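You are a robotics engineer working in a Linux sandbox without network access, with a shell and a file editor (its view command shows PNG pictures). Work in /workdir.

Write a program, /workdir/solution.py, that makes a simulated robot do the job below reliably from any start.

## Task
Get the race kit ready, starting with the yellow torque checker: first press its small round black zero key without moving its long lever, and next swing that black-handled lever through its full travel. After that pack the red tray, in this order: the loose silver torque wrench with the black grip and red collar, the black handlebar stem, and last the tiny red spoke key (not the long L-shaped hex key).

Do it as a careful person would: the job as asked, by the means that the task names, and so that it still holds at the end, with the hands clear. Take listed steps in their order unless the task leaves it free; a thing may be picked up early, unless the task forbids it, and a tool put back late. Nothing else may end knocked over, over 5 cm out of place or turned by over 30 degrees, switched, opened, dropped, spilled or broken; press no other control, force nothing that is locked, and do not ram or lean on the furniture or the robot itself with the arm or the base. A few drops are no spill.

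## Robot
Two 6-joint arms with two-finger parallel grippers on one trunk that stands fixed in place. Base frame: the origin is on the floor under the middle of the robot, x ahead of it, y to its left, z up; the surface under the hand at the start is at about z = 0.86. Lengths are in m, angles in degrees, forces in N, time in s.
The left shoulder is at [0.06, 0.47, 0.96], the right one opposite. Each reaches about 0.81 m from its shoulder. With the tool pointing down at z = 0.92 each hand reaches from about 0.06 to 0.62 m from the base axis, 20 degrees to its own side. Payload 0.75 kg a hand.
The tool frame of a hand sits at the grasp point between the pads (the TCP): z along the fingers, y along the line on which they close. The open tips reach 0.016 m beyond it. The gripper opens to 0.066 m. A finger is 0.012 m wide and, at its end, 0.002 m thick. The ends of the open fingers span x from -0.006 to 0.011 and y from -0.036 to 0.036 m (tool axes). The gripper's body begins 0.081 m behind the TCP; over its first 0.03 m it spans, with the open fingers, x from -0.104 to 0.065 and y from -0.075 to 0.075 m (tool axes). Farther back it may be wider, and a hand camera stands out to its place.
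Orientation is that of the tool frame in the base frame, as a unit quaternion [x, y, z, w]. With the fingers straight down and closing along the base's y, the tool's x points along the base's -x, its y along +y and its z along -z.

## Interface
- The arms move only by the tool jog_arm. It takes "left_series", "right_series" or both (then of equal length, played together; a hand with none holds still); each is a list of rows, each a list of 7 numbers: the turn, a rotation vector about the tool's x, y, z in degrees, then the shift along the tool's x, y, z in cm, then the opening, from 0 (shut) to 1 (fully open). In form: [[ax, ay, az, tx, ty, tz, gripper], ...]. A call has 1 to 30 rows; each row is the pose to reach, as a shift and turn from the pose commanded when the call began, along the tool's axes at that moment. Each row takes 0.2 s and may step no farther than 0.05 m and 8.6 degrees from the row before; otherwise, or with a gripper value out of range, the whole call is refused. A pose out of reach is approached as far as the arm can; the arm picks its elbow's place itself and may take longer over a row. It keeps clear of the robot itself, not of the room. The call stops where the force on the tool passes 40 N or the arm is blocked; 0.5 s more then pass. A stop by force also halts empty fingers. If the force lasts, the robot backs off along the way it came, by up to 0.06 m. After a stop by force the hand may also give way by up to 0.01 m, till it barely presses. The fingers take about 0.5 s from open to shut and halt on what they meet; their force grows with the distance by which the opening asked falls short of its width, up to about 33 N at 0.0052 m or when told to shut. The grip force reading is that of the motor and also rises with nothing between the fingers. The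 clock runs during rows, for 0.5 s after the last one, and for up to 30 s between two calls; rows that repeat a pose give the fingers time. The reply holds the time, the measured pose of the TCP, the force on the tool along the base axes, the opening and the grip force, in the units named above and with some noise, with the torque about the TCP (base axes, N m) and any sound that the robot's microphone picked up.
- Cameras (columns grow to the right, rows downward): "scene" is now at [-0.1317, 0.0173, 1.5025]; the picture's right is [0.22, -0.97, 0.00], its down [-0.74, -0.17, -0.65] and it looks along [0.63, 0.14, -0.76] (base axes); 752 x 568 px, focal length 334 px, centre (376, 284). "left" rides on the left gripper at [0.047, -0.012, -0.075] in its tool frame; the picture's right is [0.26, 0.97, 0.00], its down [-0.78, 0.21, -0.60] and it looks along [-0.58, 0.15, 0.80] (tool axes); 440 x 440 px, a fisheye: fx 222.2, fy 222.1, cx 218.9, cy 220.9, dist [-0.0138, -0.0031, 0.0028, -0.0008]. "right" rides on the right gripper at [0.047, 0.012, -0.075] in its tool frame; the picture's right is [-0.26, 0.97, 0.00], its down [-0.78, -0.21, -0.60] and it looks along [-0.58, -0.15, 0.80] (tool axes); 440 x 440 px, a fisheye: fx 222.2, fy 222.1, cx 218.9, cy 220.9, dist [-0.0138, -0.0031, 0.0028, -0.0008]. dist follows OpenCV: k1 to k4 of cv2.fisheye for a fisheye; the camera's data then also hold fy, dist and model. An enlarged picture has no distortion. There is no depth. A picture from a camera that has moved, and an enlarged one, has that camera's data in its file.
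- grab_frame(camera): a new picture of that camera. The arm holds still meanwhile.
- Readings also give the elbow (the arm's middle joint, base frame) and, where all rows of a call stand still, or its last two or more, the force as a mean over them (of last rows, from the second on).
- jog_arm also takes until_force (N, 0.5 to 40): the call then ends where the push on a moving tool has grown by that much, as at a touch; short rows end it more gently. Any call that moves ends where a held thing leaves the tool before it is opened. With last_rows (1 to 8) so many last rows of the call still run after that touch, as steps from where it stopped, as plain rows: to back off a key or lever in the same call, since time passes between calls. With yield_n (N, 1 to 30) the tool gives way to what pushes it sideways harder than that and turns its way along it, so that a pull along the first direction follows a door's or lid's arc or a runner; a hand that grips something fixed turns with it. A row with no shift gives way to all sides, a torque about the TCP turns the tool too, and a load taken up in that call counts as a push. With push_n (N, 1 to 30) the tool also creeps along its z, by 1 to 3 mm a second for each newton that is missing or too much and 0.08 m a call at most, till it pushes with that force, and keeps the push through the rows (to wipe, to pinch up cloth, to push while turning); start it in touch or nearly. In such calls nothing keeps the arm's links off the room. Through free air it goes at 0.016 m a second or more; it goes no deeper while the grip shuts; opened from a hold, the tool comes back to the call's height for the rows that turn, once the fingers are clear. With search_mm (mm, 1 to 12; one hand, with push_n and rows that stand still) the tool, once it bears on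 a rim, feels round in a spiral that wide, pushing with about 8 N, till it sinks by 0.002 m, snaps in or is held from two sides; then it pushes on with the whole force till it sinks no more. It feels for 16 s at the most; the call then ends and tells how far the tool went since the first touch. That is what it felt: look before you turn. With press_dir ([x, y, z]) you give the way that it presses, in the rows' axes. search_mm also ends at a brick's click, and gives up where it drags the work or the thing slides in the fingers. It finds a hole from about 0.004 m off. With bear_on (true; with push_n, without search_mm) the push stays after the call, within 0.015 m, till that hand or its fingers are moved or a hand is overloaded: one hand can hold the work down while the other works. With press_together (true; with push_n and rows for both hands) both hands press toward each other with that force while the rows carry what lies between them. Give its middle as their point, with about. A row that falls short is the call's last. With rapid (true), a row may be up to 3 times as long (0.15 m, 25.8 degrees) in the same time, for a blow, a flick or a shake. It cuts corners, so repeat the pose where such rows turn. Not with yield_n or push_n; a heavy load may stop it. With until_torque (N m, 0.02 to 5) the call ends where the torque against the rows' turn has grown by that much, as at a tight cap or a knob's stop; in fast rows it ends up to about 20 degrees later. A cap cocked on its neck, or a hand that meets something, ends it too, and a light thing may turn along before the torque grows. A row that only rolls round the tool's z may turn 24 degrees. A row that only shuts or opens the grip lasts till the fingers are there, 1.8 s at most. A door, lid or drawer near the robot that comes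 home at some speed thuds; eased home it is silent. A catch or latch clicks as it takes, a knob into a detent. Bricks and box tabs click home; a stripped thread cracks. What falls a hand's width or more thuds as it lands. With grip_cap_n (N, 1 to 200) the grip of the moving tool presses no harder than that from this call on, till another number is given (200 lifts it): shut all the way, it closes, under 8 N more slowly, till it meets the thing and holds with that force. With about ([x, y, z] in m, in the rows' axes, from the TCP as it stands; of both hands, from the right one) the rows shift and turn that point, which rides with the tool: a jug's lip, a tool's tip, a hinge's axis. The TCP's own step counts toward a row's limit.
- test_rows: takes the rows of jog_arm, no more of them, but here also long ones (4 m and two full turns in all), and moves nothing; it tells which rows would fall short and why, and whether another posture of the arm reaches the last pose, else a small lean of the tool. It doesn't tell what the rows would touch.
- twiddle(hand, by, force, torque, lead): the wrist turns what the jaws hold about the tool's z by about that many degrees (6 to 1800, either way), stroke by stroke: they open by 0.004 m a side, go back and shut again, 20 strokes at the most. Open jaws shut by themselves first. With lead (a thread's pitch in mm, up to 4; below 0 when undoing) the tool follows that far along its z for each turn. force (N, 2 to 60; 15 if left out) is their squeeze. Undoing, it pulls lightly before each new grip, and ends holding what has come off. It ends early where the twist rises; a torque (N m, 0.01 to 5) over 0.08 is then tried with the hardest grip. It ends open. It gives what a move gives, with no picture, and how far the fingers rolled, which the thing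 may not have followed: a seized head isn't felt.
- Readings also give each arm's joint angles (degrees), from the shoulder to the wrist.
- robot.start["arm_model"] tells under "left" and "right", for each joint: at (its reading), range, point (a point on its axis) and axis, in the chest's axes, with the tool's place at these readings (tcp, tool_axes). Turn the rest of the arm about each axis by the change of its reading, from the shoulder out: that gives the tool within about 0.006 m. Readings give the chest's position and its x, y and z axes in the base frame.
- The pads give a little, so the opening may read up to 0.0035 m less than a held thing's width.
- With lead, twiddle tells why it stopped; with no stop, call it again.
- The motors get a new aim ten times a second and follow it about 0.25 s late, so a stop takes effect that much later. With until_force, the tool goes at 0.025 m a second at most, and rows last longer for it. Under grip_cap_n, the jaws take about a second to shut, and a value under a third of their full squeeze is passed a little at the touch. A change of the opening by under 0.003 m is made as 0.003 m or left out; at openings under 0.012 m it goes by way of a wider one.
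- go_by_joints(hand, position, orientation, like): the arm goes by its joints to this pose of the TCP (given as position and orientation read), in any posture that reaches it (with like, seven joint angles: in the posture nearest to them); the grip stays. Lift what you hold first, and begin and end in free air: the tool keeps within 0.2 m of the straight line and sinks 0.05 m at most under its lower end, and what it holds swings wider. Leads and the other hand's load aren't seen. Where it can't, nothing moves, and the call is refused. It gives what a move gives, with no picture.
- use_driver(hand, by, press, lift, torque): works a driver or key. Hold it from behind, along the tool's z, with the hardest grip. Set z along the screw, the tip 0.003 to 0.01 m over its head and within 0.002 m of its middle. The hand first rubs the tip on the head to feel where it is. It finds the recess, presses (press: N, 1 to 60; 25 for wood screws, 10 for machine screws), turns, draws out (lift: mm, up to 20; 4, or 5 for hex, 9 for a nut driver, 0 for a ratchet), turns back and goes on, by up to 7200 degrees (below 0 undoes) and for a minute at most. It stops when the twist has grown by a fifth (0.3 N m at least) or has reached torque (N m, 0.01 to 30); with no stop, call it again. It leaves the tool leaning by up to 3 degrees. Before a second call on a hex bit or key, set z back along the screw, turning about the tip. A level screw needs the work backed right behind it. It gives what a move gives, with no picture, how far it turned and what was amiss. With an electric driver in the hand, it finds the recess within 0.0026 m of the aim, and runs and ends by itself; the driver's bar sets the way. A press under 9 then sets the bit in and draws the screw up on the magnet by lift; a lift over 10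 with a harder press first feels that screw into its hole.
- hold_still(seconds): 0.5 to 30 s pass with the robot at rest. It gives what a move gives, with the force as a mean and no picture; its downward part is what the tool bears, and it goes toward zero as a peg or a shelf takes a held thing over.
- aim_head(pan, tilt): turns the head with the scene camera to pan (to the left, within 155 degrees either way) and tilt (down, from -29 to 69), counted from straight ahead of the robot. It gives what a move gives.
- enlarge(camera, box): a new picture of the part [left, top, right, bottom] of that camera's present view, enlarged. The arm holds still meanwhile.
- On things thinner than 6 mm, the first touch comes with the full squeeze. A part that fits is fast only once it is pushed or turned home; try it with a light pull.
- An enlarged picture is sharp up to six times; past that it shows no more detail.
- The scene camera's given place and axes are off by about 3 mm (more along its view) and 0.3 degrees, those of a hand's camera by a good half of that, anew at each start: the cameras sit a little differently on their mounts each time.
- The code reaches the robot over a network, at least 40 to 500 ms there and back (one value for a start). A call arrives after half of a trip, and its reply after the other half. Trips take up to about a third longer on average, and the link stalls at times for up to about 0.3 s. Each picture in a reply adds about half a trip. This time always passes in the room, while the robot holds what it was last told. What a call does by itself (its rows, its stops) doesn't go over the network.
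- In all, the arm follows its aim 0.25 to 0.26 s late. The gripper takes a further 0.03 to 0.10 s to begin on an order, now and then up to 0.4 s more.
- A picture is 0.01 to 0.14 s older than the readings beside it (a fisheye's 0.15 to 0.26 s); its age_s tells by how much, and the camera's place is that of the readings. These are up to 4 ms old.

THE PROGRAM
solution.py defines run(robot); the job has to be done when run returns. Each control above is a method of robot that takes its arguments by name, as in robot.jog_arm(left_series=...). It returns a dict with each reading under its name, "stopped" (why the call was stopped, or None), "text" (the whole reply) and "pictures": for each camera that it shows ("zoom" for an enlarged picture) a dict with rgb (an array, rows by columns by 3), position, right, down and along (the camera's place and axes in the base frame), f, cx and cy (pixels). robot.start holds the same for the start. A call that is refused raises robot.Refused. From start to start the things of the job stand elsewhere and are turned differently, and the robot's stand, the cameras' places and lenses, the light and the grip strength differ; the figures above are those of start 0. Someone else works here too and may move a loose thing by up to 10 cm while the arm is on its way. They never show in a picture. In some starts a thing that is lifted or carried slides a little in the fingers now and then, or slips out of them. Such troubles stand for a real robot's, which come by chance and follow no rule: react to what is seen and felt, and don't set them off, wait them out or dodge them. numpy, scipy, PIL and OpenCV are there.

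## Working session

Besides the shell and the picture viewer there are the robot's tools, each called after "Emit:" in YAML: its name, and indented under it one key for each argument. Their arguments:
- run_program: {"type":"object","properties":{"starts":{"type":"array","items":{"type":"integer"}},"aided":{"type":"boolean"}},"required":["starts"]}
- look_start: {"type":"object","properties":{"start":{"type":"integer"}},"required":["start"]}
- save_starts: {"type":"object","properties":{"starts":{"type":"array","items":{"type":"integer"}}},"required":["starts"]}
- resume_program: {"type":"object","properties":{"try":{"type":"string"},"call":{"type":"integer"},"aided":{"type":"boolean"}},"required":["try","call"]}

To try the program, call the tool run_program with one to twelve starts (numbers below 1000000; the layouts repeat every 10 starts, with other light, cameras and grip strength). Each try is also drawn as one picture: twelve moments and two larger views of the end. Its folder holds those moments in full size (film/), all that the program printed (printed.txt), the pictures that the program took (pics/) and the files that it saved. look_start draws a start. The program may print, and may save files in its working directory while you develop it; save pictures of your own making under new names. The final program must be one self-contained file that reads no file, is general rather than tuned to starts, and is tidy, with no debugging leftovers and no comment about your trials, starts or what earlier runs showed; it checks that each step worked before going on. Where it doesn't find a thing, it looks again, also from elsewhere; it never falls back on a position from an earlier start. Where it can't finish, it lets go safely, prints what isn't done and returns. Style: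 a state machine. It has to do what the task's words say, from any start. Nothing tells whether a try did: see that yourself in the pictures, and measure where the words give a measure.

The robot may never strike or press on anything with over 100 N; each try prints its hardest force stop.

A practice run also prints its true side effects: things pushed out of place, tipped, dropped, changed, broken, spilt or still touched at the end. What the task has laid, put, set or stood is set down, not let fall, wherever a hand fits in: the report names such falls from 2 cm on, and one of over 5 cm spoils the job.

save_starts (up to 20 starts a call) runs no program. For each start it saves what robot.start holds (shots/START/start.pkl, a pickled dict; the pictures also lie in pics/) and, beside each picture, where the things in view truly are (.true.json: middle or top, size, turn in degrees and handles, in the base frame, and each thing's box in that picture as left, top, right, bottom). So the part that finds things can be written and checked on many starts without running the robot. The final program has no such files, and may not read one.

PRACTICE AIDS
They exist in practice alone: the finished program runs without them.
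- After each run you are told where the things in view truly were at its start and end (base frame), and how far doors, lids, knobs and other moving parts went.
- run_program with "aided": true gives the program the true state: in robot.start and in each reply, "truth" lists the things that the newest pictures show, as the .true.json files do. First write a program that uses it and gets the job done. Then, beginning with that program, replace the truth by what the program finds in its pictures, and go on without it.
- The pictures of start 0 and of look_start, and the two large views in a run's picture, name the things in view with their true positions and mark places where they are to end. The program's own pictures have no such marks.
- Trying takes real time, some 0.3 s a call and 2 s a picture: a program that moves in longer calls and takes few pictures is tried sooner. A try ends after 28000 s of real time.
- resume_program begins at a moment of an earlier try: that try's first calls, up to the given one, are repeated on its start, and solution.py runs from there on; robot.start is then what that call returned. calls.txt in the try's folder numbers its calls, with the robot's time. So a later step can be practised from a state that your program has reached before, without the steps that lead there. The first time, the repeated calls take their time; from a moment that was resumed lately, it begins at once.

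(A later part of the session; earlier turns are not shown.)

```bash
cd /workdir && ls src dev runs && wc -l src/*.py
```

```text
dev:
base.py
build.sh
c1.py
c2.py
cam.py
d1.py
devtools.py
droptest.py
e1.py
e2.py
e3.py
e4.py
ed.py
f1.py
f2.py
fd.py
g1.py
g2.py
g3.py
jl.py
l1.py
l2.py
l3.py
lag.pkl
lib.py
m1.py
m2.py
mont.py
ov.py
p1.py
p2.py
p3.py
p4.py
p5.py
p6.py
reg.py
reg_003_start1.pkl
reg_003_start4.pkl
reg_003_start8.pkl
replay.py
resumehook.py
rp.py
s.sh
s1.py
s2.py
src_ctx4
src_ctx5
src_ctx6
sub.py
t1.py
t2.py
t3.py
t4.py
t5.py
t6.py
t7.py
t8.py
t9.py
tm.py
touchtest.py
truths.py
v1.py
v2.py
v3.py
v4.py
v5.py

runs:
002_start4
003_start1
003_start4
003_start8
004_start4
005_start2
005_start4
006_start17
006_start23
006_start4
007_start2
007_start4
008_start4
009_start20
009_start21
009_start22
009_start25
010_start21
010_start22
011_start21
011_start22
011_start33
011_start34
011_start36
011_start37
011_start38
011_start39
012_start21
012_start38
012_start40
012_start43
012_start45
012_start46
012_start47
012_start48
013_start50
013_start51
013_start52
013_start54
013_start55
013_start58
013_start59
013_start68
014_start60
014_start61
014_start62
014_start65
014_start69
014_start78
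015_start63
015_start64
015_start66
015_start67
015_start69
015_start78
016_start64
017_start67
018_start80
018_start81
018_start82
018_start83
018_start85
018_start88
019_start100
019_start101
019_start102
019_start103
019_start104
019_start105
019_start106
019_start107
019_start108
019_start109
020_start102
020_start104
020_start107
020_start54

src:
10_geometry.py
20_camera.py
30_things.py
40_plan.py
50_arm.py
60_job.py
  180 src/10_geometry.py
  196 src/20_camera.py
  381 src/30_things.py
  379 src/40_plan.py
  212 src/50_arm.py
  457 src/60_job.py
 1805 total
```

```bash
cd /workdir && cat src/60_job.py
```

```text
# ---------------------------------------------------------------- the job

THINGS = (CHECKER_AT_REST, TRAY, WRENCH, STEM, SPOKE_KEY)
LEVER_TRAVEL = rad(30)
LEVER_HOLD = frame([0, -0.238, 0.085], pointing_down(rad(90), rad(27), rad(-30)))
EMPTY_GAP = 0.0075
TOO_TIGHT = 35
MOST_ROUNDS = 10


class State(Enum):
    PREPARE = auto()
    SURVEY = auto()
    CALIBRATE = auto()
    SEARCH = auto()
    DECIDE = auto()
    PRESS_ZERO = auto()
    SWING_LEVER = auto()
    APPROACH = auto()
    SHOVE = auto()
    GRASP = auto()
    INSPECT = auto()
    CARRY = auto()
    SET_DOWN = auto()
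    RECOVER = auto()
    FINISH = auto()
    DONE = auto()


class Job:
    """The state machine. Each state is a method that returns the next state, or raises Trouble."""

    AFTER_TROUBLE = {State.PREPARE: State.FINISH, State.RECOVER: State.FINISH, State.FINISH: State.DONE}

    def __init__(self, robot):
        self.robot = robot
        self.arms = [Arm(robot, hand) for hand in HANDS]
        self.scene = self.grain_map = None
        self.places, self.last_places, self.close_ups = {}, {}, {}
        self.zeroed = self.swung = False
        self.packed = {}
        self.item = self.plan = self.held = None
        self.failed_grasps = []
        self.rounds = self.relays = self.most_done = 0

    def run(self):
        state = State.PREPARE
        while state is not State.DONE:
            try:
                state = getattr(self, state.name.lower())()
            except (Trouble, self.robot.Refused, ValueError, cv2.error) as trouble:
                print(f"{state.name.lower()}: {trouble}")
                state = self.AFTER_TROUBLE.get(state, State.RECOVER)
        undone = [step for step, done in self.checklist() if not done]
        print("Not done: " + "; ".join(undone) if undone else "The race kit is ready.")

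    def checklist(self):
        return ([("press the zero key", self.zeroed), ("swing the lever", self.swung)]
                + [(f"pack the {item.shape.name}", item.shape in self.packed) for item in ITEMS])

    # ------------------------------------------------------------ seeing

    def others(self, *left_out):
        return [(shape, pose) for shape, pose in self.places.items() if shape not in left_out]

    def space(self, *left_out):
        return Space(self.others(*left_out), self.grain_map, self.scene.eye)

    def in_tray(self, shape, pose):
        return lies_flat(pose) and over_tray(self.places[TRAY], apply(pose, shape.outline), -0.006).all()

    def enlarged(self, points, margin=0.0):
        """An enlargement by the head camera of where some points appear."""
        pixels = self.scene.project(np.vstack([np.array(points) - margin, np.array(points) + margin]))
        corners = np.clip([pixels.min(0), pixels.max(0)], 0, np.array(self.scene.rgb.shape[1::-1]) - 1)
        return Camera(self.robot.enlarge(camera="scene", box=[int(v) for v in corners.ravel()])["pictures"]["zoom"])

    def from_head(self, cameras):
        return Sight(cameras, in_the_way=[piece for arm in self.arms for piece in arm.silhouette])

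    def locate(self, shape, sight, middle, half):
        """Look for a thing within a rectangle, and note its place if it is there. Of two like matches,
        the likelier is the one that has stayed where it was, or that lies flat. If a hand camera did
        not find it there, that close-up tells whether it is propped up on something."""
        others, close_up = self.others(shape), self.close_ups.pop(shape, None)
        last = None if close_up else self.last_places.get(shape)

        def at_rest(match):
            for _ in range(0 if shape in (CHECKER_AT_REST, TRAY) else 3):
                resting = settled(shape, match.pose, others, self.grain_map)
                if np.linalg.norm(offset(match.pose, resting)) > 0.001:
                    match = fit(shape, resting, [sight], others)
            return match

        def likelihood(match):
            stayed = last is not None and np.linalg.norm(offset(last, match.pose)[:2]) < 0.02
            on_bench = match.pose[0, 3] > self.grain_map.front
            return (match.merit() + 0.15 * stayed + 0.1 * lies_flat(match.pose)) * on_bench

        matches = find(shape, sight, others, middle, half)
        if last is not None:
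            matches.append(fit(shape, last, [sight], others))
        match = max(map(at_rest, matches), key=likelihood)
        if shape in (WRENCH, STEM) and likelihood(match) < 0.85:
            raised = [pose for each in matches for pose in propped(shape, each.pose, sight.eye)[1:]]
            match = max(match, *(at_rest(fit(shape, pose, [sight], others)) for pose in raised), key=likelihood)
        if shape in (WRENCH, STEM) and close_up:
            in_depth = fit_in_depth(shape, match.pose, [sight, close_up], others)
            if in_depth.merit() > 1.1 * GOOD_MATCH and not lies_flat(in_depth.pose):
                match = in_depth
        if shape is SPOKE_KEY:
            match = confirm_key(match, sight, others)
        if match.merit() > GOOD_MATCH:
            self.places[shape] = match.pose
        return match.merit() > GOOD_MATCH

    def sighted(self, shape, arm, point):
        """How far from its known place the hand camera sees a point of a thing. That is the error
        of the hand, unless it is so large that the thing must have been moved."""
        known, sight = self.places[shape], arm.look(self.grain_map)
        if shape is SPOKE_KEY and self.in_tray(shape, known):
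            match = find_slit(sight, self.others(shape), known, 0.02)
        else:
            match = fit(shape, known, [sight], self.others(shape))
        change = frame(match.pose[:3, 3] - known[:3, 3]) if shape is SPOKE_KEY else match.pose @ inverse(known)
        shift = spot(change, point) - point
        if match.merit() < 0.8 * GOOD_MATCH or np.linalg.norm(shift) > 0.018 or abs(heading(change)) > rad(8):
            self.close_ups[shape] = sight
            raise Trouble(f"the {shape.name} is not where it was")
        return shift

    def lever_angle(self, guess):
        """How far the lever has swung, as the head camera sees it past the hand."""
        checker = self.places[CHECKER_AT_REST]
        guessed = checker @ lying(0, 0, -guess, 0)
        sight = self.from_head([self.enlarged(apply(guessed, LEVER.corners), 0.03)])
        match = fit(LEVER, guessed, [sight], [(CHECKER, checker)], (5,), checker)
        return -heading(inverse(checker) @ match.pose) if match.merit() > 0.6 * GOOD_MATCH else 0.0

    def follow_tray(self, sight):
        """Make sure of the tray's place. If it has been moved, so has what is in it or is meant for it."""
        before = self.places[TRAY]
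        load = [(self.item.shape, self.plan.arm.pose @ self.held)]
        match = fit(TRAY, before, [sight], self.others(TRAY, self.item.shape) + load)
        if match.quality < 0.75:
            match = max(match, *find(TRAY, sight, self.others(TRAY, self.item.shape) + load, before[:3, 3], 0.13), key=Match.merit)
        if match.merit() < 0.8 * GOOD_MATCH:
            raise Trouble("the tray is not to be seen")
        change = lying(*match.pose[:2, 3], heading(before) + wrapped(heading(match.pose) - heading(before), np.pi)) @ inverse(before)
        if np.linalg.norm(apply(change @ before, TRAY.corners) - apply(before, TRAY.corners), axis=1).max() > 0.004:
            for shape in (TRAY, *self.packed):
                self.places[shape] = change @ self.places[shape]
            self.plan.goal = change @ self.plan.goal

    # ------------------------------------------------------------ moving

    def go(self, arm, goal):
        """Travel to a pose over the known things. A stop lets the arm sink, so it then rises and tries higher."""
        loaded = self.held is not None and arm is self.plan.arm
        outline = np.vstack([Gripper(arm.gap).outline] + ([apply(self.held, self.item.shape.outline)] if loaded else []))
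        space = self.grain_map and self.space(*([self.item.shape] if loaded else []))
        level = min(arm.pose[2, 3], goal[2, 3])
        for step, rise in ((0.03, 0.0), (0.03, 0.015), (0.015, 0.03), (0.015, 0.05)):
            path = route(arm.linkage, arm.pose, goal, outline, space, rise) if space else arm.linkage.arc(arm.pose, goal, rise)
            arrived = arm.follow(paced(path, step), relax=True)
            if loaded:
                self.check_hold()
            arm.rise(goal[2, 3] if arrived else level + 0.01)
            if arrived:
                return
        raise Trouble(f"the {arm.hand} arm does not get through")

    def park(self, arm):
        goal = frame([0.22, 0.5 * arm.side, 1.12], pointing_down(0))
        if np.linalg.norm(offset(arm.pose, goal)[:3]) > 0.04:
            self.go(arm, goal)

    def nearer_arm(self, point):
        return min(self.arms, key=lambda arm: np.linalg.norm(point - arm.linkage.shoulder))

    def check_hold(self):
        if self.plan.arm.gap < EMPTY_GAP:
            self.held, self.plan.arm.load = None, 0.0
            raise Trouble(f"the {self.item.shape.name} is not in the fingers")

    def let_go(self, arm, gap):
        """Open the fingers without pushing, and draw them back and up."""
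        arm.load = 0.0
        arm.ease()
        arm.grip(max(gap, arm.gap + 0.010))
        clear = shifted(arm.pose, -0.025 * arm.pose[:3, 2])
        arm.follow(straight(arm.pose, clear, 0.01) + straight(clear, shifted(clear, 0.06 * UP), 0.015), relax=True)
        arm.rise(clear[2, 3] + 0.06)

    # ------------------------------------------------------------ states: finding out

    def prepare(self):
        self.robot.aim_head(pan=0, tilt=48)
        self.scene = Camera(self.robot.grab_frame(camera="scene")["pictures"]["scene"])
        return State.SURVEY

    def survey(self):
        """With both hands out of the way, find everything with the head camera."""
        self.rounds += 1
        if self.rounds > MOST_ROUNDS:
            return State.FINISH
        for arm in self.arms:
            self.park(arm)
        tiles = [self.enlarged([[x, y + dy, BENCH] for x in (0.18, 0.78) for dy in (-0.18, 0.18)]) for y in (0, -0.33, 0.33)]
        sight, self.grain_map = self.from_head(tiles), GrainMap(tiles)
        self.last_places, self.places = self.places, {}
        for shape in THINGS:
            self.locate(shape, sight, (self.grain_map.front + 0.235, 0.0), (0.21, 0.52))
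        return State.CALIBRATE

    def calibrate(self):
        """Show each hand camera the bench until the hand's true pose is known, and let the fingertips feel its height."""
        for arm in self.arms:
            for pose in vantage_points(arm, self.grain_map):
                if arm.calibration.views < 3:
                    self.go(arm, pose)
                    arm.look(self.grain_map)
            if arm.calibration.views >= 2 and not arm.calibration.touched and not self.packed:
                for standing in footholds(arm, self.space())[:1]:
                    self.go(arm, shifted(standing, 0.05 * UP))
                    arm.look(self.grain_map)
                    arm.feel_bench(standing, self.grain_map)
            self.park(arm)
            if arm.calibration.views < 2:
                raise Trouble(f"the {arm.hand} hand cannot find itself over the bench")
        return State.SEARCH

    def search(self):
        """Look from above with the hand cameras for whatever the head camera did not find."""
        for arm in self.arms:
            for x, y in ((0.30, 0.30), (0.46, 0.22), (0.54, 0.06), (0.34, 0.05)):
                missing = [shape for shape in THINGS if shape not in self.places]
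                if missing:
                    self.go(arm, arm.linkage.within_reach(facing(arm, x, y * arm.side, BENCH + 0.17, rad(25)), 0.03))
                    sight = arm.look(self.grain_map)
                    for shape in missing:
                        self.locate(shape, sight, arm.pose[:3, 3], 0.18)
            self.park(arm)
        return State.DECIDE

    def decide(self):
        """Check what is packed and pick the next step. What was set down in the tray and is seen
        nowhere else is hidden there; what has slipped into it stays, if it cannot be laid anew."""
        for shape in (CHECKER_AT_REST, TRAY):
            if shape not in self.places:
                raise Trouble(f"the {shape.name} is not to be seen")
        for shape in list(self.packed):
            if not self.in_tray(shape, self.places.setdefault(shape, self.packed[shape])):
                del self.packed[shape]
        if self.item and self.rounds > 3 and self.item.shape in self.places and self.in_tray(self.item.shape, self.places[self.item.shape]):
            self.packed[self.item.shape] = self.places[self.item.shape]
        done = sum(done for _, done in self.checklist())
        if done > self.most_done:
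            self.most_done, self.rounds, self.relays, self.failed_grasps = done, 0, 0, []
        if not self.zeroed:
            return State.PRESS_ZERO
        if not self.swung:
            return State.SWING_LEVER
        self.item = next((item for item in ITEMS if item.shape not in self.packed), None)
        return State.APPROACH if self.item else State.FINISH

    # ------------------------------------------------------------ states: the torque checker

    def press_zero(self):
        """Press the zero key with shut fingers that lean away from the lever, until it has clicked."""
        top = spot(self.places[CHECKER_AT_REST], ZERO_KEY.middle) + 0.005 * UP
        arm = self.nearer_arm(top)
        axes = self.places[CHECKER_AT_REST][:3, :3] @ pointing_down(rad(-40 * arm.side), rad(28))
        touch = frame(top - axes @ [FINGER_MIDDLE, 0, FINGER_TIP], axes)
        arm.grip(0)
        self.go(arm, shifted(touch, 0.06 * UP))
        touch = shifted(touch, self.sighted(CHECKER_AT_REST, arm, top))
        for height in (0.035, 0.018, 0.008):
            arm.move(shifted(touch, height * UP))
        light, pushes_since_click = arm.force[2], 0
        for _ in range(14):
            went = arm.move(shifted(arm.pose, -0.003 * UP))
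            self.zeroed |= "click" in arm.reply.get("heard", "")
            pushes_since_click += self.zeroed
            if not went or pushes_since_click > 2 or arm.force[2] - light > 28:
                break
        arm.move(shifted(touch, 0.06 * UP), relax=True)
        if not self.zeroed:
            raise Trouble("the zero key did not click")
        return State.DECIDE

    def swing_lever(self):
        """Take the sprung lever by its handle, draw it round to its stop and ease it back."""
        checker = self.places[CHECKER_AT_REST]
        hold = checker @ LEVER_HOLD
        arm = self.nearer_arm(hold[:3, 3])

        def turned():
            x, y, _ = spot(inverse(checker), arm.pose[:3, 3])
            return np.arctan2(-x, -y)

        def draw(step, give_way=True):
            """Carry the hand round the pivot, giving way to forces along the lever and upright."""
            pose = arm.pose
            along = (pose[:3, 3] - checker[:3, 3]) * [1, 1, 0]
            along /= np.linalg.norm(along)
            give = give_way * (0.0002 * (arm.force @ along) * along + 0.0004 * arm.force[2] * UP)
            arm.follow([checker @ lying(0, 0, -step * share, 0) @ inverse(checker) @ shifted(pose, give * share)
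                        for share in (0.25, 0.5, 0.75, 1)])

        self.go(arm, shifted(hold, -0.07 * hold[:3, 2]))
        arm.grip(FULL_GAP)
        arm.look(self.grain_map)
        for distance in (0.03, 0.01, 0):
            arm.move(shifted(hold, -distance * hold[:3, 2]))
        arm.grip(0)
        if not 0.015 < arm.gap < 0.028:
            raise Trouble("the lever's handle is not in the fingers")
        for _ in range(12):
            if turned() < LEVER_TRAVEL - rad(5):
                draw(rad(3.5))
        angle, stalls = self.lever_angle(turned()), 0
        for _ in range(12):
            short = angle < LEVER_TRAVEL - rad(2.5)
            draw(rad(1.5 if short else 0.7), give_way=short or arm.stopped)
            before, angle = angle, max(angle, self.lever_angle(turned()))
            stalls = stalls + 1 if angle < before + rad(0.2) else 0
            self.swung = angle > LEVER_TRAVEL - rad(1)
            if arm.gap < 0.015 or self.swung and (stalls > 1 or arm.stopped):
                break
        for _ in range(14):
            if turned() > rad(0.7) and arm.gap > 0.015:
                draw(-min(turned(), rad(4)))
        arm.grip(FULL_GAP)
        arm.move(shifted(arm.pose, -0.07 * arm.pose[:3, 2]), relax=True)
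        if not self.swung:
            raise Trouble(f"the lever went only {np.degrees(angle):.0f} degrees")
        return State.SURVEY

    # ------------------------------------------------------------ states: packing

    def approach(self):
        """Choose arm, grip and goal for the next thing, and go over it."""
        shape = self.item.shape
        if shape not in self.places:
            raise Trouble(f"the {shape.name} is not to be seen")
        self.plan = plan_move(self.item, self.places[shape], self.arms, self.space(shape), self.failed_grasps, self.relays)
        if self.plan is None or self.plan.cost > TOO_TIGHT and self.rounds < 5:
            return State.SHOVE
        self.plan.arm.grip(self.plan.opening)
        self.go(self.plan.arm, shifted(self.plan.tool, self.plan.way_in))
        return State.GRASP

    def shove(self):
        """Push a thing that is hemmed in out into the open."""
        shape = self.item.shape
        arm, start, end = plan_shove(self.item, self.places[shape], self.arms, self.space(shape))
        arm.grip(0)
        self.go(arm, shifted(start, HOVER * UP))
        error = self.sighted(shape, arm, self.places[shape][:3, 3])
        if arm.descend(shifted(start, error)) < 0.007:
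            arm.move(shifted(end, error))
        return State.RECOVER

    def grasp(self):
        """Close in on the thing, looking again on the way, then take and lift it."""
        plan, arm, shape = self.plan, self.plan.arm, self.item.shape
        self.failed_grasps.append(plan.tool)
        for share in (0.5, 0.0):
            tool = shifted(plan.tool, self.sighted(shape, arm, plan.tool[:3, 3]))
            short = arm.descend(shifted(tool, share * plan.way_in), plan.way_in, 0.0 if share else 0.006)
            if short > 0.007:
                raise Trouble(f"the fingers do not get round the {shape.name}")
        if short > ARRIVED:
            arm.ease()
        arm.grip(0)
        self.check_hold()
        if arm.gap > self.item.widest:
            raise Trouble(f"there is more than the {shape.name} in the fingers")
        self.held = shifted(inverse(plan.grip), spot(inverse(arm.pose), tool[:3, 3]) * [1, 0, 1])
        plan.tool, arm.load = tool, self.item.weight
        arm.move(shifted(tool, plan.way_out), relax=True)
        self.check_hold()
        arm.rise(tool[2, 3] + HOVER)
        self.failed_grasps.pop()
        return State.INSPECT

    def inspect(self):
        """See how the thing sits in the fingers, where the tray is and where the thing can go."""
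        plan, arm, shape = self.plan, self.plan.arm, self.item.shape
        plan.inspections += 1
        if plan.inspections > 8 or len(plan.blocked) > 2:
            raise Trouble(f"the {shape.name} does not come to rest where it should")
        near = arm.look(self.grain_map)
        self.check_hold()
        points = apply(arm.pose @ self.held, shape.corners)
        around_tray = np.empty((0, 3)) if plan.relay else apply(self.places[TRAY], 1.4 * TRAY.corners)
        far = self.from_head([self.enlarged(np.vstack([points, around_tray]), 0.03)])
        if not plan.relay:
            self.follow_tray(far)
        match = fit(shape, arm.pose @ self.held, [near, far], self.others(shape), (0, 2, 4), arm.pose)
        if match.merit() > 0.8 * GOOD_MATCH:
            self.held = inverse(arm.pose) @ match.pose
        elif shape is not SPOKE_KEY:
            raise Trouble(f"the {shape.name} has shifted too far in the fingers")
        plan.goal, plan.put = plan_goal(self.item, plan, self.held, self.space(shape))
        away = offset(arm.pose, plan.put)
        return State.SET_DOWN if np.linalg.norm(away[:2]) < 0.012 and np.linalg.norm(away[3:]) < rad(6) else State.CARRY

    def carry(self):
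        plan = self.plan
        hanging = plan.goal[2, 3] - apply(plan.put @ self.held, self.item.shape.corners)[:, 2].min()
        self.go(plan.arm, shifted(plan.put, (HOVER + hanging) * UP))
        return State.INSPECT

    def set_down(self):
        """Lower the thing till it rests. Let go if that is at the height of its floor, else lift it again."""
        plan, arm, shape = self.plan, self.plan.arm, self.item.shape
        height = arm.descend(shifted(plan.put, -0.012 * UP), wary=0.018) - 0.012
        self.check_hold()
        if height > 0.009:
            plan.blocked.append(plan.goal)
            arm.move(shifted(plan.put, HOVER * UP), relax=True)
            arm.rise(plan.put[2, 3] + HOVER)
            return State.INSPECT
        self.places[shape], self.held = plan.goal, None
        self.relays += plan.relay
        if not plan.relay:
            self.packed[shape] = plan.goal
        self.let_go(arm, self.item.release)
        return State.SURVEY

    # ------------------------------------------------------------ states: ending

    def recover(self):
        """Put back what is still held, and draw the hands out from among the things."""
        if self.held is not None:
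            with suppress(Trouble):
                self.go(self.plan.arm, shifted(self.plan.tool, self.plan.way_out))
        if self.held is not None:
            self.plan.arm.descend(shifted(self.plan.tool, -0.16 * self.plan.way_out), self.plan.way_out, 0.018)
            self.held = None
        for arm in self.arms:
            if arm.pose[2, 3] < BENCH + 0.12:
                self.let_go(arm, arm.gap)
        return State.SURVEY

    def finish(self):
        for arm in self.arms:
            self.park(arm)
        return State.DONE


def run(robot):
    Job(robot).run()
```

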